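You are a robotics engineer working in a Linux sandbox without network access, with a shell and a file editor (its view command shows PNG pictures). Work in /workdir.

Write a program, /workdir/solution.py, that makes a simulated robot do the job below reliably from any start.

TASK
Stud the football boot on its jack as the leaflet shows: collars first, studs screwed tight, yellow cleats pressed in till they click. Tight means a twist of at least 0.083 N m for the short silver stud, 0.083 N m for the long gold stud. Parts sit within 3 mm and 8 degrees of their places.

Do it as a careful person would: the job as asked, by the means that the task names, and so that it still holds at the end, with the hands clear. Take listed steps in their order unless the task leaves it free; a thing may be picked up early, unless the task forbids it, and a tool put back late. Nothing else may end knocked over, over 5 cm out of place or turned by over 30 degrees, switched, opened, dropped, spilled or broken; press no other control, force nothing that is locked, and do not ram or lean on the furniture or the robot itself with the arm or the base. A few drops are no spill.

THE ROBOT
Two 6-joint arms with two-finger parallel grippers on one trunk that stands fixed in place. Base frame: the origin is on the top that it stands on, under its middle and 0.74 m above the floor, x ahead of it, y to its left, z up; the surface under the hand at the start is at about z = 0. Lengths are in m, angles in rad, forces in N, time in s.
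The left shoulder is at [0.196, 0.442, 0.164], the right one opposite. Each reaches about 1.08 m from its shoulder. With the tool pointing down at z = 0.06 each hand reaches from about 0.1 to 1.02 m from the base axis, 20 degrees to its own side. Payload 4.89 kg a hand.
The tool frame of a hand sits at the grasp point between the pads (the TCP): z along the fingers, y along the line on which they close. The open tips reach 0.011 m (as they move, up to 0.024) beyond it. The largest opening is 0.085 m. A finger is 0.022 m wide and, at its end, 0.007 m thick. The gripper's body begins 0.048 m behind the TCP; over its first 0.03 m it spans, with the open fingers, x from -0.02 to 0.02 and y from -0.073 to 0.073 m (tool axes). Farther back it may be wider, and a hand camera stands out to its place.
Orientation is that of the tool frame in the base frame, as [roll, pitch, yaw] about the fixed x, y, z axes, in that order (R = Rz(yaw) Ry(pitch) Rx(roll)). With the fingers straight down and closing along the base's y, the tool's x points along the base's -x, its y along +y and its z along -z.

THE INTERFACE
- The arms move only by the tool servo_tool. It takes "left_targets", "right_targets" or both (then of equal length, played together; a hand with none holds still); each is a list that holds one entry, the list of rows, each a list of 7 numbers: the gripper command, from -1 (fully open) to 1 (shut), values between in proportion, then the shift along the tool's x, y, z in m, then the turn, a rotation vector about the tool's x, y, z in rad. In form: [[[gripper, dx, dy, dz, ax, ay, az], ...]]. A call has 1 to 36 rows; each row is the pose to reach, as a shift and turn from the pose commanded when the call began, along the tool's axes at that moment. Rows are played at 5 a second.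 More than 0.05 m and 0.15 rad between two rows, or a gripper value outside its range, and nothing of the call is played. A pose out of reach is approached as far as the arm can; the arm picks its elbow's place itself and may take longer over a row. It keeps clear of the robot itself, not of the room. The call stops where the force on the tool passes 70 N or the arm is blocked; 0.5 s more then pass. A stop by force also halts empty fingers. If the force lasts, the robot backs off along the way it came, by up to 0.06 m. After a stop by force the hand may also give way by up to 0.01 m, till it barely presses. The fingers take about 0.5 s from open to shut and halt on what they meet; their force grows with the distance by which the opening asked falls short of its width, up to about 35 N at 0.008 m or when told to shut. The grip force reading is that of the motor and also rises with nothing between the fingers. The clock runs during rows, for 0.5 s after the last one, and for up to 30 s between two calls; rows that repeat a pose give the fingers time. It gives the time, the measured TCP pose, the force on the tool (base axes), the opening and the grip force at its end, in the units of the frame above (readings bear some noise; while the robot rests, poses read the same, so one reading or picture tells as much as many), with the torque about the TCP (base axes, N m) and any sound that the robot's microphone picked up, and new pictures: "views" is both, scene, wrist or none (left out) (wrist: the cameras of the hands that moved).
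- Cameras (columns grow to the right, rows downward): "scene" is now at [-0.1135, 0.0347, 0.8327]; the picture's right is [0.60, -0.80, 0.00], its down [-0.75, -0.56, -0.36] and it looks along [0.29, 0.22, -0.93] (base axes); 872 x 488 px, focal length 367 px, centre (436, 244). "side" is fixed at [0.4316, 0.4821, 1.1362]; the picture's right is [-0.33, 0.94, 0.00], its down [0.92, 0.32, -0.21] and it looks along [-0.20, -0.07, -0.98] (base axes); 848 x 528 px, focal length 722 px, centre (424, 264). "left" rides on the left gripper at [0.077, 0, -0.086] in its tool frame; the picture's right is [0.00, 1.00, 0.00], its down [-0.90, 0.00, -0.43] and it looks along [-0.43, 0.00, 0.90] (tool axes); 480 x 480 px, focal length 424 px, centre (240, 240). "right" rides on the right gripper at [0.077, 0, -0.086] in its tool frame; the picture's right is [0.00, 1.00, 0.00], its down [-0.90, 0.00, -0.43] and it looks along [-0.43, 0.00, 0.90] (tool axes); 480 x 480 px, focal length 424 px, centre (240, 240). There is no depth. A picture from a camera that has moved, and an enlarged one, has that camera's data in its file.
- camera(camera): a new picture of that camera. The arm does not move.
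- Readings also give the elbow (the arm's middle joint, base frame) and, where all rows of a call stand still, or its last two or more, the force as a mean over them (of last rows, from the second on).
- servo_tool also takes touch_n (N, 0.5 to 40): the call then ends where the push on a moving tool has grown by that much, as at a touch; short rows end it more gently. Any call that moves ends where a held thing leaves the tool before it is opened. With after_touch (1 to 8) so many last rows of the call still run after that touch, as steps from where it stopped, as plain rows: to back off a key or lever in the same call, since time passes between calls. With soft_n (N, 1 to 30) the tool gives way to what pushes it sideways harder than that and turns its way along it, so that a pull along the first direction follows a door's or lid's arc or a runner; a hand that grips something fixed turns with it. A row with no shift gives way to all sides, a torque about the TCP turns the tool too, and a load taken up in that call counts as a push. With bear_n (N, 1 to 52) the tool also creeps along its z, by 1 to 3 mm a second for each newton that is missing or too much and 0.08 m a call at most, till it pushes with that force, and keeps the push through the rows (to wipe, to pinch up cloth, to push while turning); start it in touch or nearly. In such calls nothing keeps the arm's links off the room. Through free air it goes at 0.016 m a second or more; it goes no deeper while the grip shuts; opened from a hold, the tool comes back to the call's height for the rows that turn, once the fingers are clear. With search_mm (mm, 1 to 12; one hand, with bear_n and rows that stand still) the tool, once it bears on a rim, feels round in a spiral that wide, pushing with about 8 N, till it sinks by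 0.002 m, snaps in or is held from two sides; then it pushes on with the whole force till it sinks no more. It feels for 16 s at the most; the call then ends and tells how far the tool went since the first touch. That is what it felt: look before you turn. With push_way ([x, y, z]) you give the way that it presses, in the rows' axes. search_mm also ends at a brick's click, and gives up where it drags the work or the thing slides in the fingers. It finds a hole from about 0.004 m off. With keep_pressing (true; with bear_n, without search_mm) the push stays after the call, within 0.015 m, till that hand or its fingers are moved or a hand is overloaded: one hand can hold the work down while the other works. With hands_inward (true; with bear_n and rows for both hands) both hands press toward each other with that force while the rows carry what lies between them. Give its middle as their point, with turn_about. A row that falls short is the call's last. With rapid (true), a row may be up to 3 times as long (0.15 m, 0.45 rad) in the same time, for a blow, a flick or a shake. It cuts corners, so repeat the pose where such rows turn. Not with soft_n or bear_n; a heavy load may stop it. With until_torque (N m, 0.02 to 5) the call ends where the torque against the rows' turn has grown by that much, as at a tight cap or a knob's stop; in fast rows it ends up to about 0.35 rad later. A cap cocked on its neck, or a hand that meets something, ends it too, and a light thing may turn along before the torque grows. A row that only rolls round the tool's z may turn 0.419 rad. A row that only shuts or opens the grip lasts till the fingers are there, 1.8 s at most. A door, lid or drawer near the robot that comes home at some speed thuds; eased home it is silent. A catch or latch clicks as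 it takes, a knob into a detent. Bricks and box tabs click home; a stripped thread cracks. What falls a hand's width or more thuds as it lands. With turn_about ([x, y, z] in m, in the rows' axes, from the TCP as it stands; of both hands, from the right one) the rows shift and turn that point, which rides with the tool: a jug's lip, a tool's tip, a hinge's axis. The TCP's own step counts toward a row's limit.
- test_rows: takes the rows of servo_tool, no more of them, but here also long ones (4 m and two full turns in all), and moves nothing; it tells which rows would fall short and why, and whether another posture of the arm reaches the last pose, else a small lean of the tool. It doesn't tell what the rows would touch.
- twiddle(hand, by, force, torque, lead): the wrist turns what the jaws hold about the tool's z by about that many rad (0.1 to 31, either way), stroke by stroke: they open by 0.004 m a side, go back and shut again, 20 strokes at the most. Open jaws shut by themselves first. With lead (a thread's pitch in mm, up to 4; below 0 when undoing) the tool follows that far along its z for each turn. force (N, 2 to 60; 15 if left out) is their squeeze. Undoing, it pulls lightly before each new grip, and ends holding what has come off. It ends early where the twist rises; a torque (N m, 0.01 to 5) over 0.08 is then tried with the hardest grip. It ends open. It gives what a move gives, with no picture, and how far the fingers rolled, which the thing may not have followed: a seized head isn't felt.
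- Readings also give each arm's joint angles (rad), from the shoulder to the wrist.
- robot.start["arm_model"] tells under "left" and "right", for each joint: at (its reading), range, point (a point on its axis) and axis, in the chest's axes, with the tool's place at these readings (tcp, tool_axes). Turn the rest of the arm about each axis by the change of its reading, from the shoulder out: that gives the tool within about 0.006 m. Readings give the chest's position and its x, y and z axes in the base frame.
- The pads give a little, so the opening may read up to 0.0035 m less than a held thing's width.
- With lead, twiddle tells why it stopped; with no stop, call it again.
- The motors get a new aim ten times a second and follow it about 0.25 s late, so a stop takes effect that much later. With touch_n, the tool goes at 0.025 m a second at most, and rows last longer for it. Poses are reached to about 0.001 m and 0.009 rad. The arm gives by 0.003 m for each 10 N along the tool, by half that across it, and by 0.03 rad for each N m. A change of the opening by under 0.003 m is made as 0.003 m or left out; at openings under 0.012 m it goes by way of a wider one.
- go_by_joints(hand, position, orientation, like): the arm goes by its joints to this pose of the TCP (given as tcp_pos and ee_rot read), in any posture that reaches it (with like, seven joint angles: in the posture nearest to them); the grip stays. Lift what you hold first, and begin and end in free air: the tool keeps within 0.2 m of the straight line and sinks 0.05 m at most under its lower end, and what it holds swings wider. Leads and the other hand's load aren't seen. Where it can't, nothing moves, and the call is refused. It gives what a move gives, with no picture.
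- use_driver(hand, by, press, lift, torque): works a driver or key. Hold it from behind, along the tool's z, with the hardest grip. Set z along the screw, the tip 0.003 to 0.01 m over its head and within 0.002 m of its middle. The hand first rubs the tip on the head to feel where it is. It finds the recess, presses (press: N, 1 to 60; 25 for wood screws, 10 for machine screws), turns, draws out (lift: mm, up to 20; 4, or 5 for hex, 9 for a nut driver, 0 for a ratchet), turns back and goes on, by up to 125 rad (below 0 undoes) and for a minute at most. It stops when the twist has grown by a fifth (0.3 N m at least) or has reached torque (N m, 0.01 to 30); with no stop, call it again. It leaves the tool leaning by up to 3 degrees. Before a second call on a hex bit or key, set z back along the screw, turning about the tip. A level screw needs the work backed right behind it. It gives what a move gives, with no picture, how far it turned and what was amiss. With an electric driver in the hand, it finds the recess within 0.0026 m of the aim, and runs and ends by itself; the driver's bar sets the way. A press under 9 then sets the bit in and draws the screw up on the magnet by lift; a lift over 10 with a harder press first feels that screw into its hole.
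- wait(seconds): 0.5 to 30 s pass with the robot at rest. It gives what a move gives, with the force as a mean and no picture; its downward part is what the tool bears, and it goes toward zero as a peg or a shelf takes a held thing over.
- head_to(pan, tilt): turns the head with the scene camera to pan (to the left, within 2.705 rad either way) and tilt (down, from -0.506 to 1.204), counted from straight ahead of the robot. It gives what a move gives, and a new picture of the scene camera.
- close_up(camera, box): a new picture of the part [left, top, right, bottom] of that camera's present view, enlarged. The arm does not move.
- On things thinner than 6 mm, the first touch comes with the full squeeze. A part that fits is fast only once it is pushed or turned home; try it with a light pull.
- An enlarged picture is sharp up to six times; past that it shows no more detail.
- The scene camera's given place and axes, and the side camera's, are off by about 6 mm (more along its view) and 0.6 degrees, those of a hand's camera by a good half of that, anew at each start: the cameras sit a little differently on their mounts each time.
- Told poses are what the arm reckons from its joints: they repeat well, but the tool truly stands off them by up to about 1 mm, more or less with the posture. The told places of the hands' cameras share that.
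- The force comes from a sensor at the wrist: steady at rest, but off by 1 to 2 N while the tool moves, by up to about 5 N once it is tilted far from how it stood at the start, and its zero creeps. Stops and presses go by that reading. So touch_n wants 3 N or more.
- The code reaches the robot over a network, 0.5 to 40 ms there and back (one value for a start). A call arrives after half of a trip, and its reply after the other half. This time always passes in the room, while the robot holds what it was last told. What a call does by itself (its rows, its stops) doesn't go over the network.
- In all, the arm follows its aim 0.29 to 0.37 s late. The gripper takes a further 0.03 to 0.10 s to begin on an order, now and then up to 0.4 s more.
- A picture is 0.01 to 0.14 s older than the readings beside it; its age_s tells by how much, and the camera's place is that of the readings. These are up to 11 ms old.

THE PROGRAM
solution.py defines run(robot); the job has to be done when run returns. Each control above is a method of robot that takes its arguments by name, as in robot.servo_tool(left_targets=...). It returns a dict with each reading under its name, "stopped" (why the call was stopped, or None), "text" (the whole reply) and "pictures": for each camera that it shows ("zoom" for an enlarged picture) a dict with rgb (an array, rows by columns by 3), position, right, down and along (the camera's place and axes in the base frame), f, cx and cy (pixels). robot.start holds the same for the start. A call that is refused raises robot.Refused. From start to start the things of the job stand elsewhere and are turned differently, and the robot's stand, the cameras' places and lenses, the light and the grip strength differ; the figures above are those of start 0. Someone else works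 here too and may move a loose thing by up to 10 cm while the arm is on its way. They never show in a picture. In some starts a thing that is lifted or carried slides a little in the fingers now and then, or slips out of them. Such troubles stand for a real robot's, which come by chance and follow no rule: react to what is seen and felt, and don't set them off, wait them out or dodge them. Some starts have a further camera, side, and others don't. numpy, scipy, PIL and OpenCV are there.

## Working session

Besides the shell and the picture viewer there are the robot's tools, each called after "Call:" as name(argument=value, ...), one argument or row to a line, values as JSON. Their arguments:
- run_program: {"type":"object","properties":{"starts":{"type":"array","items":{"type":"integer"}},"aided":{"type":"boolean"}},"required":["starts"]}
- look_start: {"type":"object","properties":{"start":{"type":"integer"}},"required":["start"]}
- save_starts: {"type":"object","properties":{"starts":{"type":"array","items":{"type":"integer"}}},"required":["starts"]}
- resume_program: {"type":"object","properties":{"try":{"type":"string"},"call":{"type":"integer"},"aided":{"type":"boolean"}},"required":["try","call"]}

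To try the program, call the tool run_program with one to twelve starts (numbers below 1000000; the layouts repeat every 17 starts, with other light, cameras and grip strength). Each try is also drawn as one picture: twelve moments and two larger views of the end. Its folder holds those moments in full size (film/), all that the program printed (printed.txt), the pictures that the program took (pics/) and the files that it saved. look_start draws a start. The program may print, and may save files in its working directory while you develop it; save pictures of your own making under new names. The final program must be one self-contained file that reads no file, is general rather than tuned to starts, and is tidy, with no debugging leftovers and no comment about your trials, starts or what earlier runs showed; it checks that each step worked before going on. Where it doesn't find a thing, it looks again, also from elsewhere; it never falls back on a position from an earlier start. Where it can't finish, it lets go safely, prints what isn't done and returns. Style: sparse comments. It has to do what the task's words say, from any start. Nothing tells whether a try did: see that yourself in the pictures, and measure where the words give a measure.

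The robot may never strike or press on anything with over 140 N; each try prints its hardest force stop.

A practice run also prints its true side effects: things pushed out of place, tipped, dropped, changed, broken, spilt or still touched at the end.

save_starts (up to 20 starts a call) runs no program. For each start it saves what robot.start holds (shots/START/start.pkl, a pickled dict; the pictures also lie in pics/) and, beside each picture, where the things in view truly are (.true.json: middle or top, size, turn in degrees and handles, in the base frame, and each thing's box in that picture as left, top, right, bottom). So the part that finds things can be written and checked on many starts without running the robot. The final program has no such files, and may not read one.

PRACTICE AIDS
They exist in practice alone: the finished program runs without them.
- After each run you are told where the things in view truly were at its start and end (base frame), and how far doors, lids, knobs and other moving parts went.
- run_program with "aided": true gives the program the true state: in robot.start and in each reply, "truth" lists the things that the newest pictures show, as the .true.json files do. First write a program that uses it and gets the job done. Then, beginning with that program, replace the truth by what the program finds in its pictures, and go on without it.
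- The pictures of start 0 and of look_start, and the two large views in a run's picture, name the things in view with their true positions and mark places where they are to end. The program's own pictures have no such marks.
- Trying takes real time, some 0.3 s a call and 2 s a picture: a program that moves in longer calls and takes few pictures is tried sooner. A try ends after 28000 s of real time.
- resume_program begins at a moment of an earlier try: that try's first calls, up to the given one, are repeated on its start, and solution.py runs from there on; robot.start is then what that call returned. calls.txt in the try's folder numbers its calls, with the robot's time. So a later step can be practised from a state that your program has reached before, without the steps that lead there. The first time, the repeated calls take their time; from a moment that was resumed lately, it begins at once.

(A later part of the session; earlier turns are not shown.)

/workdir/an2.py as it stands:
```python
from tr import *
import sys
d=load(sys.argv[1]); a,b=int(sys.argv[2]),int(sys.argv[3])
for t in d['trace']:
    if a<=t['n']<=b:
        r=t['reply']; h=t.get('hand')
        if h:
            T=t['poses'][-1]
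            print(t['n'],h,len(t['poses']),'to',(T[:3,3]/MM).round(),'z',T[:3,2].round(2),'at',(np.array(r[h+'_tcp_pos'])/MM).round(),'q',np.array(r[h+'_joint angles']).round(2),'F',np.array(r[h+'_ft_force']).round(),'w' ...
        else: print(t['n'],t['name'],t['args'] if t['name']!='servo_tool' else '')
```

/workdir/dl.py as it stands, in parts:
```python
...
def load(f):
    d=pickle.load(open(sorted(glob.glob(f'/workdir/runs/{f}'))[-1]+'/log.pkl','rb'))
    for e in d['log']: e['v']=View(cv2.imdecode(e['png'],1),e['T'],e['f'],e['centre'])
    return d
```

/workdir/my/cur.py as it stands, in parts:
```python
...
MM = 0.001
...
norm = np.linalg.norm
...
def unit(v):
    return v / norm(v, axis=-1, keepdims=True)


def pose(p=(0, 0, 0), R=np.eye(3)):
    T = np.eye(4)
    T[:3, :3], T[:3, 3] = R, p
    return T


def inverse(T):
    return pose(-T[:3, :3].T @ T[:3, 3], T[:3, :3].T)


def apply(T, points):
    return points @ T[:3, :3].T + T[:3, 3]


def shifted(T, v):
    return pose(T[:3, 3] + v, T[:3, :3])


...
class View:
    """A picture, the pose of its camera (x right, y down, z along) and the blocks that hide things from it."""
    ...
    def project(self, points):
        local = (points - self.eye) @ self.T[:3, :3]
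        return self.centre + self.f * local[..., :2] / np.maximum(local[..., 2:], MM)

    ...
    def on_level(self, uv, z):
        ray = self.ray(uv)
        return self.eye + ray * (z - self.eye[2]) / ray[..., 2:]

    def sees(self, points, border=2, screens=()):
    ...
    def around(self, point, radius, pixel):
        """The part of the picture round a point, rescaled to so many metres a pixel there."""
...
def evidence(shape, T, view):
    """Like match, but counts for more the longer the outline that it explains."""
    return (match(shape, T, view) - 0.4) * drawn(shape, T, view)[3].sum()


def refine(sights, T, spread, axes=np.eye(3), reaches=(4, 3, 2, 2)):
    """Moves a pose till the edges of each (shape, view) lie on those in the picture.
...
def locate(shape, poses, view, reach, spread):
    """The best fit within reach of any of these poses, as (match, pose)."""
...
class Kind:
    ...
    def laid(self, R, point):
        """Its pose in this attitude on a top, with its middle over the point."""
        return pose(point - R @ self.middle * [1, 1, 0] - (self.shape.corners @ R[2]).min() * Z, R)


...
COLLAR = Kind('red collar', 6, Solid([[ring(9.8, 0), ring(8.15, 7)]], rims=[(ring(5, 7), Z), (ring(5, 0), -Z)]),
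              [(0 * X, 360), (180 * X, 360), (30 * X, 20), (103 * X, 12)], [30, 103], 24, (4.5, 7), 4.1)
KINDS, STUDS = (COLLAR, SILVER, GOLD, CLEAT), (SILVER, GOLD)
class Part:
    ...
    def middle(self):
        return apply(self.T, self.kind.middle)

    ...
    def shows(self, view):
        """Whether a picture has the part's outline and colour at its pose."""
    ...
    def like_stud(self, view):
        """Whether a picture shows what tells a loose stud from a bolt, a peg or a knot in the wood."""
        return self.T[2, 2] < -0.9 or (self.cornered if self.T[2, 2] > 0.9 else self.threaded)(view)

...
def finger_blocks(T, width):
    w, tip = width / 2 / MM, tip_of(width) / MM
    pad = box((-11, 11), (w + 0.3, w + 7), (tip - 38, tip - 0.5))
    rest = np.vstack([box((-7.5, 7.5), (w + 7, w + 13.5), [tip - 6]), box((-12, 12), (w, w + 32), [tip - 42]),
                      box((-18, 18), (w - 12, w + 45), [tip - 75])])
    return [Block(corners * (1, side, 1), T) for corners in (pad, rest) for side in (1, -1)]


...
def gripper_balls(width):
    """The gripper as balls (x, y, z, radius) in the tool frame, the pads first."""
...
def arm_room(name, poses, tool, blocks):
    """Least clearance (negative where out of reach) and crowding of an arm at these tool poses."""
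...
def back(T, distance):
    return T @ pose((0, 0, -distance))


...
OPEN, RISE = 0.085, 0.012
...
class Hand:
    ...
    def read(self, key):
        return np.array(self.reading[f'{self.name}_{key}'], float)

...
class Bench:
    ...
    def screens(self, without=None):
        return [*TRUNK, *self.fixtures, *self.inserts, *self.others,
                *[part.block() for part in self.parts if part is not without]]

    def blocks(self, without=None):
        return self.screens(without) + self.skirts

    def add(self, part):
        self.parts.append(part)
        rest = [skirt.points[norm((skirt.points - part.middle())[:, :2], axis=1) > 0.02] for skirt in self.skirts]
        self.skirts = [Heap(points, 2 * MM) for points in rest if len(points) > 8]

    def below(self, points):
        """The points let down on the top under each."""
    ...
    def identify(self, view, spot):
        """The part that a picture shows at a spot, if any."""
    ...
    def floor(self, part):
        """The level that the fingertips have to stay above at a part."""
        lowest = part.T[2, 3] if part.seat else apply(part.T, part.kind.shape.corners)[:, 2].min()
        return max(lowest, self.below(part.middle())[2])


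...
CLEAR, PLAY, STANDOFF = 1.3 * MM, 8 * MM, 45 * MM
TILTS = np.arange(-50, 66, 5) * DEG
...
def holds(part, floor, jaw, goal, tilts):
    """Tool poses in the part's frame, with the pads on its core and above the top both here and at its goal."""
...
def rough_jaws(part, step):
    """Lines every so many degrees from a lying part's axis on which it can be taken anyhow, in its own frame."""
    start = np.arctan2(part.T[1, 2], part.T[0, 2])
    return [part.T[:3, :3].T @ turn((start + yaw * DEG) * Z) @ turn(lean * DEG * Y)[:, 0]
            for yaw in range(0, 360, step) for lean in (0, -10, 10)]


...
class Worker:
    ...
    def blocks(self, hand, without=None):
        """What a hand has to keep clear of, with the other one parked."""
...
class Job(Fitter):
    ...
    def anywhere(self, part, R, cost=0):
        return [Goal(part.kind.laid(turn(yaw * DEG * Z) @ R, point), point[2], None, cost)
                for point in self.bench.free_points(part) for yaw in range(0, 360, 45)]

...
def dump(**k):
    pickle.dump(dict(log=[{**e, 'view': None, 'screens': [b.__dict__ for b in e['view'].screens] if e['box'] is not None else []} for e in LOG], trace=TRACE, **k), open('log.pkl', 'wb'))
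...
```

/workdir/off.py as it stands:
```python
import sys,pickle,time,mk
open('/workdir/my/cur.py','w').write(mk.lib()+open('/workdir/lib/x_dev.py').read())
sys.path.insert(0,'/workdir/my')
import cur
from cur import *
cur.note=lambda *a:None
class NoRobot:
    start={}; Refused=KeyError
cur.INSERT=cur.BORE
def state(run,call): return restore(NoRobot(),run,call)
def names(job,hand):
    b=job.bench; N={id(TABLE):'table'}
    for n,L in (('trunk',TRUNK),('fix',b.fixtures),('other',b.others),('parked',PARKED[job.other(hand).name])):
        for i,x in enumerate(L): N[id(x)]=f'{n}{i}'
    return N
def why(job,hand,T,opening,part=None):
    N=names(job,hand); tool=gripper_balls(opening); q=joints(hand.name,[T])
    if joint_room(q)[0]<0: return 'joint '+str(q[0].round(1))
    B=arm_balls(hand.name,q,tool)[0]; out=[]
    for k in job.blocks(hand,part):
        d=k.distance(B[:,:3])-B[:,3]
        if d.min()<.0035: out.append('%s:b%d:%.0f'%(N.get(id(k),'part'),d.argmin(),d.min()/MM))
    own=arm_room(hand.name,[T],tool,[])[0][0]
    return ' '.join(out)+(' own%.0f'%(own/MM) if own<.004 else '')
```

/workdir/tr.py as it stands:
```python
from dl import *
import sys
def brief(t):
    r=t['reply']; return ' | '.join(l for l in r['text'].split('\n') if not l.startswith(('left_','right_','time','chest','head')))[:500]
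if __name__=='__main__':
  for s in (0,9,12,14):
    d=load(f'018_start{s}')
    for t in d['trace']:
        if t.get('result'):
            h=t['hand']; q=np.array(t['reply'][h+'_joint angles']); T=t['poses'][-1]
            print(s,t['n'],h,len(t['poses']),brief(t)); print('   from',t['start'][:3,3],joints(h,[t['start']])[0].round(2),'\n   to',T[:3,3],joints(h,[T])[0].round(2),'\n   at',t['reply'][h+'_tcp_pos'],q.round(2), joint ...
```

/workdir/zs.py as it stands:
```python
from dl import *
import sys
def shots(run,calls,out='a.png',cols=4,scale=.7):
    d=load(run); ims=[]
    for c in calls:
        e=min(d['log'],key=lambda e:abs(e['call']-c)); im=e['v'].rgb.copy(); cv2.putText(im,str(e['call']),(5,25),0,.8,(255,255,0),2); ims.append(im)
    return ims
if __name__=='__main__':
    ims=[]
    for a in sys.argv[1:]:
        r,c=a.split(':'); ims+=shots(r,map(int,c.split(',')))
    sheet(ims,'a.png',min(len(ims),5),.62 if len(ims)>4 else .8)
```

View /workdir/runs/024_start31/film.png

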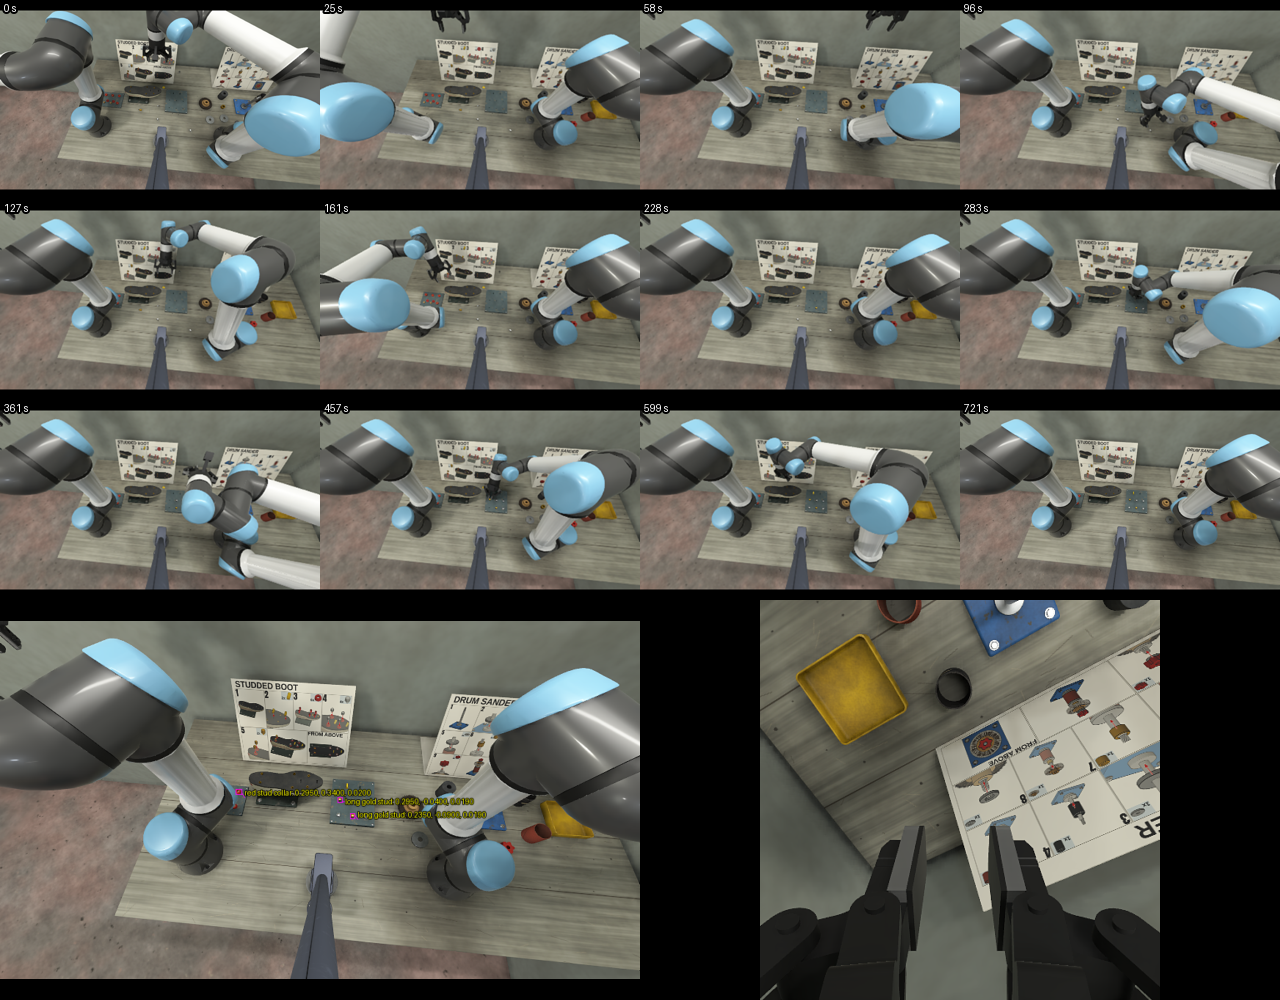

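```bash
cd /workdir && cat >> off.py <<'E'
def pics(run):
    d=pickle.load(open(f'/workdir/runs/{run}/log.pkl','rb'))
    for e in d['log']: e['v']=View(cv2.imdecode(e['png'],1),e['T'],e['f'],e['centre'],finger_blocks(e['tool'],e['opening']))
    return d
def pic(d,call): return min(d['log'],key=lambda e:abs(e['call']-call))['v']
E
cat > r1.py <<'E'
from off import *
for run,call,spot in (('024_start31',323,(.3714,.1403,.006)),('024_start29',753,(.2825,.0015,.006))):
    job=state(run,call); b=job.bench; d=pics(run)
    part=b.identify(pic(d,call),np.array(spot)); b.add(part); pickle.dump(part.T,open(f'my/T_{run}.pkl','wb'))
    print(part.T)
    goals=job.anywhere(part,part.T[:3,:3]); floor=b.floor(part)
    res=[]
    for jaw in rough_jaws(part,15):
        w=np.ptp(part.kind.shape.corners@jaw)
        for own,g in holds(part,floor,jaw,goals[0],TILTS):
            for hand in job.hands:
                T=part.T@g
                c=arm_room(hand.name,[T],gripper_balls(w+PLAY),job.blocks(hand,part))[0][0]
                res.append((c,hand,T,w))
    res.sort(key=lambda r:-r[0])
    for c,hand,T,w in res[:8]: print('%.1f'%(c/MM),hand.name,T[:3,2].round(2),T[:3,1].round(2),'%.1f'%(w/MM),why(job,hand,T,w+PLAY,part),'|',why(job,hand,back(T,.02),w+PLAY,part),'|',why(job,hand,back(T,.045),w+PLAY,part),'|',why(job,hand,shifted(T,RISE*Z),w+PLAY,part),'|',why(job,hand,back(shifted(T,RISE*Z),.045),w+PLAY,part))
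E
python3 r1.py
```

```text
[[ 0.2578  0.     -0.9662  0.3745]
 [-0.9662 -0.     -0.2578  0.1411]
 [-0.      1.      0.      0.0043]
 [ 0.      0.      0.      1.    ]]
-0.2 right [-0.5   0.   -0.87] [ 0.  1. -0.] 21.1 table:b0:2 trunk3:b103:-39 fix20:b24:1 fix22:b16:-0 | trunk3:b103:-39 | trunk3:b103:-39 | trunk3:b103:-39 | trunk3:b103:-39
-0.2 left [-0.5   0.   -0.87] [ 0.  1. -0.] 21.1 table:b0:2 trunk4:b103:-38 fix20:b24:1 fix22:b16:-0 | trunk4:b103:-38 | trunk4:b103:-38 | trunk4:b103:-38 | trunk4:b103:-38
-1.8 right [-0.42  0.   -0.91] [ 0.  1. -0.] 21.1 table:b0:2 trunk3:b103:-38 fix20:b24:1 fix22:b16:-2 | trunk3:b103:-38 | trunk3:b103:-39 | trunk3:b103:-38 | trunk3:b103:-39
-1.8 left [-0.42  0.   -0.91] [ 0.  1. -0.] 21.1 table:b0:2 trunk4:b103:-39 fix20:b24:1 fix22:b16:-2 | trunk4:b103:-39 | trunk4:b103:-38 | trunk4:b103:-39 | trunk4:b103:-38
-3.0 right [-0.34  0.   -0.94] [ 0.  1. -0.] 21.1 table:b0:2 trunk3:b103:-38 fix20:b24:0 fix22:b16:-3 part:b85:2 | trunk3:b103:-38 | trunk3:b103:-38 | trunk3:b103:-38 fix20:b24:3 | trunk3:b103:-38
-3.0 left [-0.34  0.   -0.94] [ 0.  1. -0.] 21.1 table:b0:2 trunk4:b103:-39 fix20:b24:0 fix22:b16:-3 part:b85:2 | trunk4:b103:-39 | trunk4:b103:-39 | trunk4:b103:-39 fix20:b24:3 | trunk4:b103:-39
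-3.5 right [-0.5  -0.29 -0.82] [-0.5   0.87  0.  ] 21.1 table:b0:2 trunk3:b103:-38 fix22:b12:-3 other1:b94:2 | trunk3:b103:-38 other1:b94:2 | trunk3:b103:-38 other1:b90:3 | trunk3:b103:-38 fix22:b1:3 | trunk3:b103:-38
-3.5 left [-0.5  -0.29 -0.82] [-0.5   0.87  0.  ] 21.1 table:b0:2 trunk4:b103:-39 fix22:b12:-3 | trunk4:b103:-39 | trunk4:b103:-39 other1:b90:3 | trunk4:b103:-39 fix22:b1:3 | trunk4:b103:-39
[[ 0.9471  0.     -0.3211  0.2826]
 [-0.3211  0.     -0.9471  0.002 ]
 [-0.      1.      0.      0.0065]
 [ 0.      0.      0.      1.    ]]
0.6 right [ 0.18  0.16 -0.97] [-0.98  0.06 -0.17] 16.3 table:b5:2 trunk3:b103:-38 fix0:b27:1 | trunk3:b103:-38 | trunk3:b103:-38 | trunk3:b103:-38 | trunk3:b103:-38
0.6 left [ 0.18  0.16 -0.97] [-0.98  0.06 -0.17] 16.3 table:b5:2 trunk4:b103:-40 fix0:b27:1 | trunk4:b103:-40 | trunk4:b103:-40 | trunk4:b103:-40 | trunk4:b103:-40
0.6 right [ 0.18  0.25 -0.95] [ 0.98 -0.06  0.17] 16.3 table:b21:2 trunk3:b103:-38 fix0:b6:1 | trunk3:b103:-38 | trunk3:b103:-38 | trunk3:b103:-38 | trunk3:b103:-38
0.6 left [ 0.18  0.25 -0.95] [ 0.98 -0.06  0.17] 16.3 table:b21:2 trunk4:b103:-40 fix0:b6:1 | trunk4:b103:-41 | trunk4:b103:-41 | trunk4:b103:-40 | trunk4:b103:-41
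0.6 right [ 0.18  0.25 -0.95] [-0.98  0.06 -0.17] 16.3 table:b5:2 trunk3:b103:-38 fix0:b27:1 | trunk3:b103:-38 | trunk3:b103:-38 | trunk3:b103:-38 | trunk3:b103:-38
0.6 left [ 0.18  0.25 -0.95] [-0.98  0.06 -0.17] 16.3 table:b5:2 trunk4:b103:-40 fix0:b27:1 | trunk4:b103:-41 | trunk4:b103:-41 | trunk4:b103:-40 | trunk4:b103:-41
-0.8 right [-0.15  0.27 -0.95] [ 0.98 -0.06 -0.17] 16.3 table:b1:2 trunk3:b103:-40 fix0:b9:-1 fix14:b85:1 fix15:b85:2 | trunk3:b103:-40 | trunk3:b103:-41 | trunk3:b103:-40 fix0:b8:2 | trunk3:b103:-41
-0.8 left [-0.15  0.27 -0.95] [ 0.98 -0.06 -0.17] 16.3 table:b1:2 trunk4:b103:-38 fix0:b9:-1 fix14:b85:1 fix15:b85:2 | trunk4:b103:-38 | trunk4:b103:-38 | trunk4:b103:-38 fix0:b8:2 | trunk4:b103:-38
```

```bash
cd /workdir && cat > r2.py <<'E'
from off import *
run='024_start24'; d=pics(run); job=state(run,1135); b=job.bench
print([(e['call'],e['box'] is not None) for e in d['log'] if 1130<e['call']<1150], job.lost)
spot=b.below(job.lost[0])+6*MM*Z
for c in [e['call'] for e in d['log'] if 1135<e['call']<1141][:1]:
    view=pic(d,c); view.screens+=b.screens()
    for kind in KINDS:
        seats=[s for s in b.stands+b.seats if kind in s.kinds and kind is not COLLAR and norm(s.T[:3,3]-spot)<.02]
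        for seat in (None,*seats):
            poses=[kind.laid(R,b.below(spot)) for R in kind.rests]
            if seat: poses=[shifted(T,3*MM*Z*bool(seat.below)) for T in seat.poses()[:4]]
            part=Part(kind,locate(kind.shape,poses,view,.002 if seat else .011,kind.spread)[1],seat)
            print(c,kind.name,bool(seat),part.shows(view),np.round(getattr(part,'stat',0),2),part.T[:3,3]/MM,part.T[2,2].round(2))
run='024_start29'; d=pics(run); P=np.array((.2825,.0015,.006))
for e in d['log']:
    if e['call']>402 and e['call']<753:
        v=e['v']
        if v.sees(P[None],10)[0]: print(e['call'],'zoom' if e['box'] is not None else 'wide',v.project(P).round(),end='; ')
E
python3 r2.py; grep -n -B3 TROUBLE runs/024_start25/notes.txt | cut -c1-140 | head -80
```

```text
[(1135, True), (1137, True), (1138, False), (1140, True), (1142, True), (1144, True), (1146, True), (1148, True)] [array([0.3372, 0.0839, 0.1274])]
1137 red collar False False [0.9  0.1  0.14 0.62 0.85] [336.9467  83.8284 118.    ] 1.0
1137 short silver stud False False [0.93 0.05 0.14 0.64 1.  ] [337.3326  83.9773 128.6   ] 1.0
1137 long gold stud False False [0.93 0.05 0.14 0.64 1.  ] [337.2493  83.771  128.6   ] 1.0
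1137 long gold stud True False [0.93 0.05 0.14 0.64 1.  ] [337.261   83.7825 128.    ] 1.0
1137 yellow cleat False False [0.7  0.05 0.14 0.63 0.82] [333.1696  84.5228 122.25  ] 0.0
475 zoom [253. 210.]; 482 zoom [264. 265.]; 531 wide [82. 30.]; 533 wide [ 96. 278.]; 537 wide [252. 282.]; 539 wide [257.  29.]; 541 wide [434.  33.]; 543 wide [411. 284.]; 545 zoom [267. 248.]; 590 wide [350. 284.]; 600 wide [ 10. 217.]; 615 wide [ 57. 259.]; 617 wide [215. 260.]; 624 wide [371. 262.]; 626 zoom [267. 240.]; 656 zoom [ 51. 157.]; 669 wide [415. 242.]; 683 wide [331. 340.]; 690 wide [345. 351.]; 698 wide [402. 256.]; 712 wide [34. 50.]; 714 wide [ 51. 293.]; 716 wide [206. 294.]; 718 wide [205.  51.]; 722 wide [379.  50.]; 724 wide [363. 300.]; 746 zoom [39. 96.]; 752 zoom [267. 248.]; 105-313 STATE  t 613.00
106-313 --- short silver stud [466.1,-41.6,27.] relay 1
107-317 recheck short s [68.,20.,-4.,4.,95.] [-0.2,-0.5,-0.] 0.50
108:317 TROUBLE a short silver stud is not where it should be
--
139-401 probe [1.3,0.,0.] 12.61 [-0.1,-0.4,5.1]
140-405 probe [-0.,1.3,0.] 12.72 [0.2,-0.2,5.1]
141-409 probe [0.,-1.3,0.] 12.92 [0.3,-0.,5.2]
142:413 TROUBLE stopped in row 4 (left hand): the force on the tool passed its limit at 70 N (the readings
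--
197-538 probe [1.6,-0.9,0.] 9.33 [0.2,-0.7,3.9]
198-542 probe [-1.,3.8,0.] 10.54 [0.1,-0.1,4.]
199-546 probe [1.,-3.8,0.] 9.70 [0.6,-0.1,3.9]
200:547 TROUBLE a part does not go into its seat
--
290-966   set [0.2,0.5,0.4] 4.98
291-980   set [0.3,-0.1,0.3] 3.72
292-982   set [0.1,-0.3,0.3] 5.40
293:986 TROUBLE a stud does not take the thread
--
330-1192   set [0.3,0.3,0.6] 4.56
331-1206   set [0.1,0.2,0.3] 4.20
332-1208   set [0.2,-0.4,0.4] 3.19
333:1212 TROUBLE a stud does not take the thread
--
337-1217 probe [0.,0.,0.] 0.39 [-0.2,0.2,-0.4]
338-1218 put lift 0.15 [0.1,0.6,-0.2] [-0.7,-0.1,3.9] tilt -0.76 [396.3,-88.8,16.2]
339-1221 recheck short s [53.,14.,-5.,-2.,100.] [0.1,0.4,0.] 0.66
340:1221 TROUBLE a short silver stud is not where it should be
--
359-1276 probe [-1.8,-0.4,0.] 7.87 [0.1,0.1,2.8]
360-1280 probe [3.3,-2.,0.] 7.26 [-0.2,0.7,2.8]
361-1284 probe [-3.3,2.,0.] 8.59 [0.3,0.7,2.7]
362:1285 TROUBLE a part does not go into its seat
--
367-1292 STATE  t 2034.20
368-1292 --- short silver stud [369.1,-108.9,27.] relay 1
369-1295 recheck short s [70.,22.,-9.,-2.,100.] [-0.,-0.5,-0.] 0.67
370:1295 TROUBLE a short silver stud is not where it should be
--
389-1349 probe [-1.8,0.,0.] 10.73 [-0.,0.5,3.1]
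390-1353 probe [2.7,-2.8,0.] 10.20 [-0.7,0.5,3.3]
391-1357 probe [-2.7,2.8,0.] 9.25 [-0.4,0.6,3.3]
392:1358 TROUBLE a part does not go into its seat
--
397-1365 STATE  t 2134.20
398-1365 --- short silver stud [368.7,-109.8,27.] relay 1
399-1368 recheck short s [68.,20.,-10.,-0.,100.] [-0.,-0.5,-0.] 1.10
400:1368 TROUBLE a short silver stud is not where it should be
--
419-1423 probe [-1.6,0.9,0.] 9.74 [-0.4,0.5,2.7]
420-1427 probe [0.9,-3.8,0.] 9.60 [-0.2,0.4,2.6]
421-1431 probe [-0.9,3.8,0.] 9.20 [-0.5,0.5,2.6]
422:1432 TROUBLE a part does not go into its seat
--
428-1439 --- short silver stud [369.7,-108.4,27.] direct 0
429-1442 recheck short s [60.,20.,-4.,-0.,100.] [2.2,-2.4,-0.] 2.97
430-1446 pick right cost 1.81 tilt 0.00 w 15.00 4.40 [0.2,0.5,0.5]
431:1448 TROUBLE stopped in row 6 (right hand): the held thing left the tool; the commanded pose is now the
```

```bash
cd /workdir && cat >> off.py <<'E'
def idn(job,d,c,spot):
    b=job.bench; view=pic(d,c); view.screens+=b.screens()
    for kind in KINDS:
        seats=[s for s in b.stands+b.seats if kind in s.kinds and kind is not COLLAR and norm(s.T[:3,3]-spot)<.02]
        for seat in (None,*seats):
            poses=[kind.laid(R,b.below(spot)) for R in kind.rests]
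            if seat: poses=[shifted(T,3*MM*Z*bool(seat.below)) for T in seat.poses()[:4]]
            part=Part(kind,locate(kind.shape,poses,view,.002 if seat else .011,kind.spread)[1],seat)
            print(c,kind.name[:8],bool(seat),part.shows(view),kind in STUDS and part.like_stud(view),np.round(getattr(part,'stat',0),2),(part.T[:3,3]/MM).round(1),part.T[2,2].round(2),round(evidence(kind.shape,part.T,view.around(spot,.035,.3*MM)),1))
E
cat > r2.py <<'E'
from off import *
run='024_start29'; d=pics(run); job=state(run,524)
for c in (545,626): idn(job,d,c,np.array((.2825,.0015,.006)))
E
python3 r2.py; sed -n '95,215p' runs/024_start25/notes.txt | grep -v "probe" | cut -c1-140; python3 zs.py 024_start29:545,626,752 024_start25:312,317,325,1292,1295,1442,1221
```

```text
545 red coll False False False [0.49 0.06 0.   0.06 0.92] [285.3  -0.    4.9] 0.69 13.2
545 short si False True True [ 0.72  0.27 -0.    0.04  1.  ] [281.7   2.2   6.5] 0.0 65.4
545 long gol False False False [ 0.6   0.11 -0.    0.04  1.  ] [281.7  -3.2  10.6] 1.0 30.5
545 yellow c False False False [0.61 0.24 0.   0.   1.  ] [276.8  -0.3  10. ] 0.0 23.8
626 red coll False False False [0.53 0.1  0.   0.06 0.85] [283.4  -1.9   4.9] 0.9 19.3
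626 short si False True True [ 0.72  0.28 -0.    0.04  1.  ] [281.7   2.1   6.5] 0.0 62.8
626 long gol False False False [ 0.61  0.11 -0.    0.05  1.  ] [281.8  -3.4  10.6] 1.0 32.0
626 yellow c False False False [0.49 0.16 0.   0.07 0.91] [286.1  -3.6   5.7] 1.0 18.5
297 found yellow  [328.9,-155.8,20.3] lean 90.00 False
297 STATE  t 584.30
297 --- yellow cleat [328.9,-155.8,20.3] direct 0
299 recheck yellow  [81.,21.,6.,63.,100.] [0.3,0.1,0.] 0.20
303 pick right cost 5.10 tilt 65.00 w 20.00 19.20 [0.8,2.3,-2.6]
306 hold 0.66 [-0.1,0.1,-0.] [0.6,-1.7,0.9] 19.20
306 seat 0.92 [0.6,0.1,0.1]
310 put lift 3.05 [-0.2,-0.3,0.5] [0.1,2.,-0.2] tilt -23.40 [455.2,-65.2,16.1]
313 recheck yellow  [88.,22.,6.,65.,100.] [0.5,0.5,-0.] 1.42
313 STATE  t 613.00
313 --- short silver stud [466.1,-41.6,27.] relay 1
317 recheck short s [68.,20.,-4.,4.,95.] [-0.2,-0.5,-0.] 0.50
317 TROUBLE a short silver stud is not where it should be
317 STATE  t 620.10
319 found short s [466.,-42.,27.] lean 0.00 False
319 STATE  t 623.80
319 --- short silver stud [466.,-42.,27.] direct 0
321 recheck short s [63.,23.,-4.,-0.,100.] [0.,-2.9,-0.] 0.26
325 pick right cost 2.00 tilt 0.00 w 15.00 4.40 [0.5,1.1,0.8]
328 hold 0.47 [0.4,-0.,0.3] [0.2,-0.9,15.7] 4.40
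328 seat 0.95 [0.4,0.5,0.3]
376 put lift 0.00 [0.4,-4.5,8.1] [-4.9,-1.7,21.2] tilt 1.00 [395.,-89.8,16.3]
379 recheck short s [57.,17.,-4.,1.,100.] [0.5,-0.3,0.] 16.01
379 STATE  t 701.20
379 --- red collar [395.1,439.7,19.5] direct 0
383 recheck red col [89.,29.,72.,37.,100.] [0.1,0.3,0.] 0.65
387 pick left cost 2.92 tilt 0.20 w 19.60 18.00 [0.3,0.3,0.2]
390 hold 0.85 [1.6,0.1,1.1] [-0.6,2.8,-0.1] 16.80
390 seat 0.95 [0.1,-0.3,0.]
413 TROUBLE stopped in row 4 (left hand): the force on the tool passed its limit at 70 N (the readings
414 STATE  t 760.70
416 found red col [421.9,233.8,121.5] lean 1.04 False
416 STATE  t 762.60
416 --- red collar [395.,339.2,19.5] direct 0
419 recheck red col [88.,28.,66.,36.,100.] [-0.1,0.2,0.] 0.28
423 pick left cost 2.99 tilt 0.10 w 19.60 18.00 [0.3,0.5,-0.2]
426 hold 0.85 [0.,0.,0.] [-0.5,0.7,0.] 18.00
426 seat 0.96 [0.5,-0.3,0.3]
430 put lift 0.00 [0.,0.3,0.2] [0.7,1.,-0.1] tilt -0.65 [388.1,233.4,118.3]
433 recheck red col [89.,28.,70.,41.,100.] [-0.3,0.2,0.] 2.58
433 STATE  t 796.10
433 --- red collar [348.3,441.6,15.8] direct 0
436 recheck red col [89.,31.,71.,36.,100.] [0.2,-0.3,0.] 0.67
440 pick left cost 3.51 tilt 43.83 w 19.60 18.00 [2.4,-0.8,-1.4]
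443 hold 0.88 [0.,0.,0.] [0.3,-1.,0.] 18.00
443 seat 0.95 [0.3,-0.,-0.]
447 put lift 0.00 [0.2,0.1,0.5] [0.3,1.1,0.3] tilt 10.81 [379.,123.3,118.]
450 recheck red col [90.,29.,66.,39.,100.] [0.5,-0.1,0.] 1.40
450 STATE  t 826.80
450 --- red collar [421.9,233.8,121.5] direct 0
453 recheck red col [90.,27.,70.,37.,100.] [-0.3,-0.2,-0.] 1.46
457 pick left cost 3.67 tilt -10.14 w 19.60 18.00 [0.5,1.3,0.1]
460 hold 0.86 [-0.2,0.,-0.1] [0.2,1.,0.2] 18.00
460 seat 0.96 [-0.,-0.3,-0.1]
464 put lift 0.00 [-0.2,-0.4,0.3] [0.7,1.4,0.2] tilt -10.92 [421.7,233.5,117.9]
467 recheck red col [89.,25.,64.,37.,100.] [-0.2,-0.,-0.] 1.44
467 STATE  t 853.50
467 --- red collar [334.9,389.8,19.5] direct 0
470 recheck red col [90.,29.,64.,36.,100.] [0.5,-0.1,0.] 0.93
474 pick left cost 3.66 tilt 10.83 w 19.60 17.70 [0.6,0.3,-0.3]
477 hold 0.85 [0.2,-0.1,0.1] [1.3,-0.5,0.2] 17.70
477 seat 0.96 [-0.4,-0.2,-0.1]
481 put lift 0.00 [-0.,0.1,0.2] [0.8,0.2,-0.2] tilt 10.65 [430.8,123.3,117.9]
484 recheck red col [91.,28.,64.,45.,100.] [0.3,-0.2,0.] 2.28
484 STATE  t 885.10
484 --- red collar [331.8,354.,16.] direct 0
487 recheck red col [86.,25.,77.,39.,100.] [0.1,-0.2,0.] 2.30
491 pick left cost 4.41 tilt 50.54 w 19.60 17.70 [1.4,1.,3.8]
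495 hold 0.87 [0.2,-0.1,0.2] [1.,-1.1,0.6] 17.20
495 seat 0.94 [0.7,0.1,0.]
547 TROUBLE a part does not go into its seat
547 STATE  t 971.00
551 put lift 0.00 [-0.3,-0.6,0.8] [1.1,1.,5.6] tilt 51.90 [332.3,352.2,12.9]
553 STATE  t 985.00
555 found red col [331.1,353.3,15.9] lean 29.91 False
555 STATE  t 987.30
555 --- red collar [376.3,382.5,11.5] direct 0
558 recheck red col [91.,29.,72.,36.,100.] [0.5,-0.2,0.] 1.33
562 pick left cost 4.42 tilt 9.57 w 19.60 18.00 [1.1,0.6,0.5]
565 hold 0.87 [-0.4,0.1,-0.3] [-0.3,-0.5,0.] 18.00
565 seat 0.96 [0.5,-0.1,0.]
569 put lift 0.00 [0.,-0.9,-0.1] [1.2,0.4,-0.7] tilt 10.52 [428.4,73.5,118.]
572 recheck red col [89.,24.,71.,42.,100.] [-0.2,-0.1,0.] 1.59
572 STATE  t 1018.80
572 --- red collar [331.1,353.3,15.9] direct 0
```

View /workdir/my/a.png

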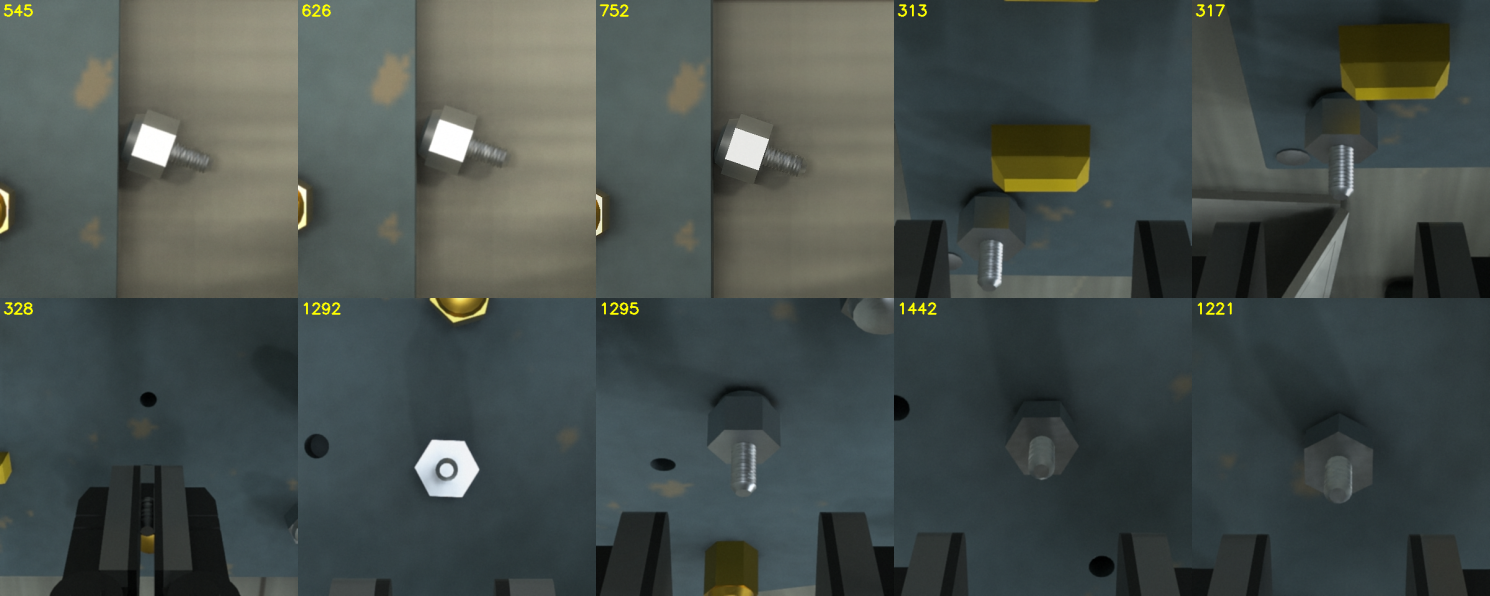

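```bash
cd /workdir && sed -n '128,143p;180,200p' runs/024_start25/notes.txt | cut -c1-120; python3 an2.py 024_start25 409 414 | cut -c1-330;  python3 zs.py 024_start25:383,390,416,487,495
```

```text
375 probe [-0.,-3.9,0.] 2.71 [0.2,-1.,2.4]
376 put lift 0.00 [0.4,-4.5,8.1] [-4.9,-1.7,21.2] tilt 1.00 [395.,-89.8,16.3]
379 recheck short s [57.,17.,-4.,1.,100.] [0.5,-0.3,0.] 16.01
379 STATE  t 701.20
379 --- red collar [395.1,439.7,19.5] direct 0
383 recheck red col [89.,29.,72.,37.,100.] [0.1,0.3,0.] 0.65
387 pick left cost 2.92 tilt 0.20 w 19.60 18.00 [0.3,0.3,0.2]
390 hold 0.85 [1.6,0.1,1.1] [-0.6,2.8,-0.1] 16.80
390 seat 0.95 [0.1,-0.3,0.]
393 probe [0.,0.,0.] 12.45 [0.5,-0.1,5.1]
397 probe [-1.3,-0.,0.] 4.21 [0.1,0.1,1.3]
401 probe [1.3,0.,0.] 12.61 [-0.1,-0.4,5.1]
405 probe [-0.,1.3,0.] 12.72 [0.2,-0.2,5.1]
409 probe [0.,-1.3,0.] 12.92 [0.3,-0.,5.2]
413 TROUBLE stopped in row 4 (left hand): the force on the tool passed its limit at 70 N (the readings
414 STATE  t 760.70
484 recheck red col [91.,28.,64.,45.,100.] [0.3,-0.2,0.] 2.28
484 STATE  t 885.10
484 --- red collar [331.8,354.,16.] direct 0
487 recheck red col [86.,25.,77.,39.,100.] [0.1,-0.2,0.] 2.30
491 pick left cost 4.41 tilt 50.54 w 19.60 17.70 [1.4,1.,3.8]
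495 hold 0.87 [0.2,-0.1,0.2] [1.,-1.1,0.6] 17.20
495 seat 0.94 [0.7,0.1,0.]
498 probe [0.,0.,0.] 8.76 [0.8,-0.4,4.1]
502 probe [-0.3,1.3,0.] 9.14 [0.8,-0.,4.2]
506 probe [0.3,-1.3,0.] 10.18 [0.3,-0.6,4.2]
510 probe [1.3,0.3,0.] 10.36 [0.2,0.1,4.1]
514 probe [-1.3,-0.3,0.] 11.33 [0.1,-0.6,4.2]
518 probe [-0.7,2.5,0.] 11.25 [0.6,-0.2,4.2]
522 probe [0.7,-2.5,0.] 11.52 [0.5,-0.5,4.1]
526 probe [0.9,1.6,0.] 9.76 [0.1,-0.3,4.]
530 probe [-0.9,-1.6,0.] 9.61 [0.5,-0.4,4.]
534 probe [-1.6,0.9,0.] 9.05 [0.5,-0.2,4.1]
538 probe [1.6,-0.9,0.] 9.33 [0.2,-0.7,3.9]
542 probe [-1.,3.8,0.] 10.54 [0.1,-0.1,4.]
546 probe [1.,-3.8,0.] 9.70 [0.6,-0.1,3.9]
547 TROUBLE a part does not go into its seat
409 left 4 to [422. 232. 146.] z [ 0.05 -0.01 -1.  ] at [423. 232. 151.] q [ 0.14 -0.16  0.    2.25  2.15  1.57  0.14] F [-2.  1. 13.] w 0.0168 False | 
410 left 2 to [422. 232. 152.] z [ 0.05 -0.01 -1.  ] at [422. 232. 152.] q [ 0.14 -0.16  0.    2.25  2.14  1.57  0.14] F [1. 1. 0.] w 0.0168 False | 
411 left 2 to [420. 234. 152.] z [ 0.05 -0.01 -1.  ] at [420. 234. 152.] q [ 0.14 -0.17  0.    2.26  2.14  1.57  0.14] F [ 1.  0. -0.] w 0.0168 False | 
412 left 3 to [420. 234. 152.] z [ 0.05 -0.01 -1.  ] at [420. 234. 152.] q [ 0.14 -0.17  0.    2.26  2.14  1.57  0.14] F [ 1.  0. -0.] w 0.0168 False | 
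413 servo_tool 
414 left 4 to [418. 234. 194.] z [ 0.05 -0.   -1.  ] at [418. 235. 194.] q [ 0.14 -0.23  0.    2.18  2.01  1.57  0.14] F [ 0.  0. -1.] w 0.0 False | 
```

View /workdir/my/a.png

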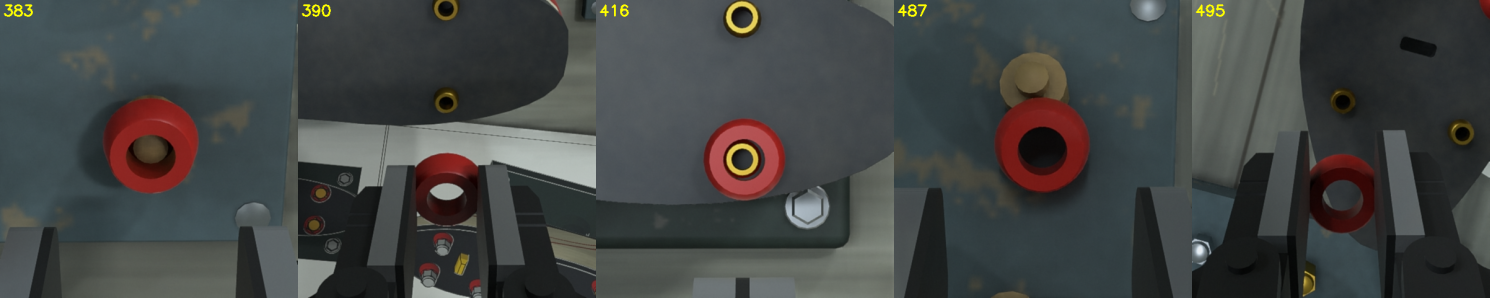

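```bash
cd /workdir && cat > r2.py <<'E'
from off import *
run='024_start29'; d=pics(run); job=state(run,524)
for c in (545,626):
  for z in (.006,.022):
    sp=pic(d,c).on_level([240,240],z); print(sp,job.bench.below(sp)); 
    if abs(job.bench.below(sp)[2]+.006-z)<.002: idn(job,d,c,sp)
E
python3 r2.py | grep -v "red coll\|yellow c"
cat > r3.py <<'E'
from off import *
import glob,re
for run in sorted(glob.glob('runs/024_start2[3-8]')):
    run=run[5:]; d=pics(run); L=open(f'runs/{run}/notes.txt').read().split('\n'); out=[]; last=''
    for l in L:
        if ' --- ' in l or ' === ' in l: last=l
        if ' hold ' in l and 'collar' in last:
            c=int(l.split()[0]); e=min(d['log'],key=lambda e:abs(e['call']-c)); out.append((c,e))
    pickle.dump([(c,{k:v for k,v in e.items() if k!='screens'}) for c,e in out],open(f'my/holds_{run}.pkl','wb'))
    res=[]
    for c,e in out:
        st=max(int(f.split('_')[-1][:-4]) for f in glob.glob(f'runs/{run}/state_*') if int(f.split('_')[-1][:-4])<c)
        job=state(run,st)
        tr=[t for t in d['trace'] if st<t['n']<c and t.get('hand')==e['hand']]
        k=next(i for i,t in enumerate(tr) if t['reply'][e['hand']+'_gripper_force']>10 and t['args'][e['hand']+'_targets'][0][-1][0]>.99)
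        r=tr[k]['reply']; T0=pose(r[e['hand']+'_tcp_pos'],Rotation.from_euler('xyz',r[e['hand']+'_ee_rot']).as_matrix())
        part=min(job.bench.parts,key=lambda p:norm(p.middle()-T0[:3,3])); hold=inverse(T0)@part.T; hold[1,3]=0
        view=e['v']; held=e['tool']@hold; mid=apply(held,COLLAR.middle); near=view.around(mid,.028,.2*MM); ray=unit(mid-view.eye)
        across=unit(np.cross(e['tool'][:3,1],ray)); axes=np.c_[across,np.cross(ray,across),ray]
        T=refine([(COLLAR.shape,near)],held,[MM,.5*MM,0,.03,.08,.03],axes,(8,5,3,2))
        T2=refine([(COLLAR.shape,near)],T,[2*MM,.5*MM,5*MM,.03,.08,.03],axes,(5,3,2,2))
        res.append('%d:%.1f(%.1f)'%(c,(T2-T)[:3,3]@ray/MM,e['opening']/MM))
    print(run,' '.join(res))
E
python3 r3.py
```

```text
[ 0.2814 -0.0025  0.006 ] [ 0.2814 -0.0025  0.    ]
545 short si False True False [0.65 0.28 0.   0.05 1.  ] [279.2  -5.3   6.5] -0.0 45.1
545 long gol False False False [ 0.6   0.11 -0.    0.05  1.  ] [281.8  -3.3  10.6] 1.0 30.4
[ 0.2812 -0.0026  0.022 ] [ 0.2812 -0.0026  0.    ]
[ 0.2825 -0.0025  0.006 ] [ 0.2825 -0.0025  0.    ]
626 short si False True False [0.64 0.27 0.   0.05 1.  ] [279.2  -5.4   6.5] 0.0 38.7
626 long gol False False False [ 0.61  0.11 -0.    0.05  1.  ] [281.8  -3.3  10.6] 1.0 32.9
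[ 0.2822 -0.0026  0.022 ] [ 0.2822 -0.0026  0.    ]
024_start23 339:2.5(18.1) 356:-0.3(18.1) 373:-0.7(18.4) 390:-3.0(18.1) 407:0.7(17.7) 424:-0.2(18.1)
024_start24 329:0.7(17.6) 346:1.4(17.6) 363:-0.4(17.6) 381:-0.2(18.4) 398:1.2(18.4) 415:-1.1(18.0)
024_start25 390:6.1(16.8) 426:-0.5(18.0) 443:1.0(18.0) 460:1.4(18.0) 477:0.4(17.7) 495:0.5(17.2) 565:0.7(18.0) 582:-0.9(18.0)
024_start26 325:4.3(16.6) 342:0.7(17.0) 359:-0.6(17.8) 376:-0.5(18.1) 393:0.1(18.1) 410:2.1(17.0)
024_start27 362:2.7(18.1) 385:-0.5(17.5) 417:1.1(18.1) 434:-1.8(17.5) 452:1.4(17.5) 527:0.7(18.1)
024_start28 326:1.0(17.5) 343:2.8(18.1) 360:1.9(17.3) 393:1.6(17.5) 410:1.4(17.3) 444:1.9(17.3)
```

```bash
cd /workdir && for s in 30 37; do echo == $s; awk '/  tight/{printf "%s/%s/%s ",$3,$4,$5} /screwed/{print; }' runs/024_start$s/notes.txt | cut -c1-520 | head -4; done; python3 - <<'E'
import pickle,numpy as np
for s in (23,24,26,30,37):
    d=pickle.load(open(f'/workdir/runs/024_start{s}/log.pkl','rb'))
    print(s,{h:np.max([t['reply'].get(h+'_gripper_force',0) for t in d['trace']]) for h in ('left','right')})
E
grep -l twiddle runs/*/calls.txt | head
```

```text
== 30
0/12.80/29.54 3/12.80/29.65 3/12.80/29.74 3/12.80/29.84 3/12.80/29.94 3/12.80/30.04 3/12.80/30.15 3/12.80/30.24 9/12.80/30.34 53/12.80/37.32 53/12.80/37.41 80/12.80/37.46 80/13.20/37.56 83/13.20/37.66 123/13.60/37.69 599 screwed [123.3] 37.69 -275.00 50.00
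6/12.80/37.29 30/12.80/37.39 53/12.80/37.49 66/13.20/37.53 80/13.20/37.63 83/13.20/37.73 83/14.00/37.69 93/13.20/37.73 93/13.60/37.77 133/13.20/37.80 736 screwed [83.3,93.3,133.3] 37.80 -115.00 215.00
33/12.80/37.34 33/12.80/37.43 33/12.80/37.48 53/13.20/37.58 96/13.20/37.67 96/13.60/37.71 90/13.20/37.75 90/13.60/37.79 93/13.60/37.76 869 screwed [96.7,90.,93.3] 37.76 -110.00 220.00
0/12.80/10.99 6/12.80/11.09 6/12.80/11.19 23/12.80/11.29 23/12.80/11.39 23/12.80/11.49 23/12.80/11.59 23/12.80/11.69 23/12.80/11.79 53/12.80/37.28 53/12.80/37.38 66/12.80/37.48 76/13.20/37.52 76/13.20/37.62 106/13.20/37.72 106/13.60/37.76 73/13.60/37.73 76/13.20/37.77 76/13.60/37.81 1051 screwed [106.7,73.3,76.7] 37.81 -200.00 130.00
== 37
40/12.70/37.37 53/12.70/37.47 56/13.20/37.50 76/13.20/37.60 110/13.20/37.70 110/13.70/37.71 557 screwed [110.] 37.71 -280.00 50.00
26/12.70/37.28 50/12.70/37.38 50/12.70/37.48 69/13.20/37.51 96/13.20/37.61 103/13.70/37.62 73/12.70/37.65 83/13.70/37.66 80/13.20/37.69 90/13.70/37.70 694 screwed [103.3,83.3,90.] 37.70 -85.00 240.00
43/12.70/37.78 43/13.20/37.81 53/13.20/37.91 80/13.20/38.01 80/13.70/38.02 83/13.20/38.04 96/13.70/38.06 113/13.20/38.08 113/13.70/38.09 831 screwed [80.,96.7,113.3] 38.09 -265.00 60.00
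30/12.70/37.39 43/12.70/37.49 73/13.20/37.51 73/13.20/37.61 90/13.20/37.71 90/13.70/37.73 83/13.20/37.75 86/13.70/37.77 90/13.20/37.79 90/13.70/37.81 968 screwed [90.,86.7,90.] 37.81 -100.00 230.00
23 {'left': np.float64(34.6), 'right': np.float64(34.5)}
24 {'left': np.float64(34.6), 'right': np.float64(34.8)}
26 {'left': np.float64(36.5), 'right': np.float64(36.4)}
30 {'left': np.float64(32.5), 'right': np.float64(32.7)}
37 {'left': np.float64(30.5), 'right': np.float64(30.8)}
runs/009_start4/calls.txt
runs/010_start4/calls.txt
```

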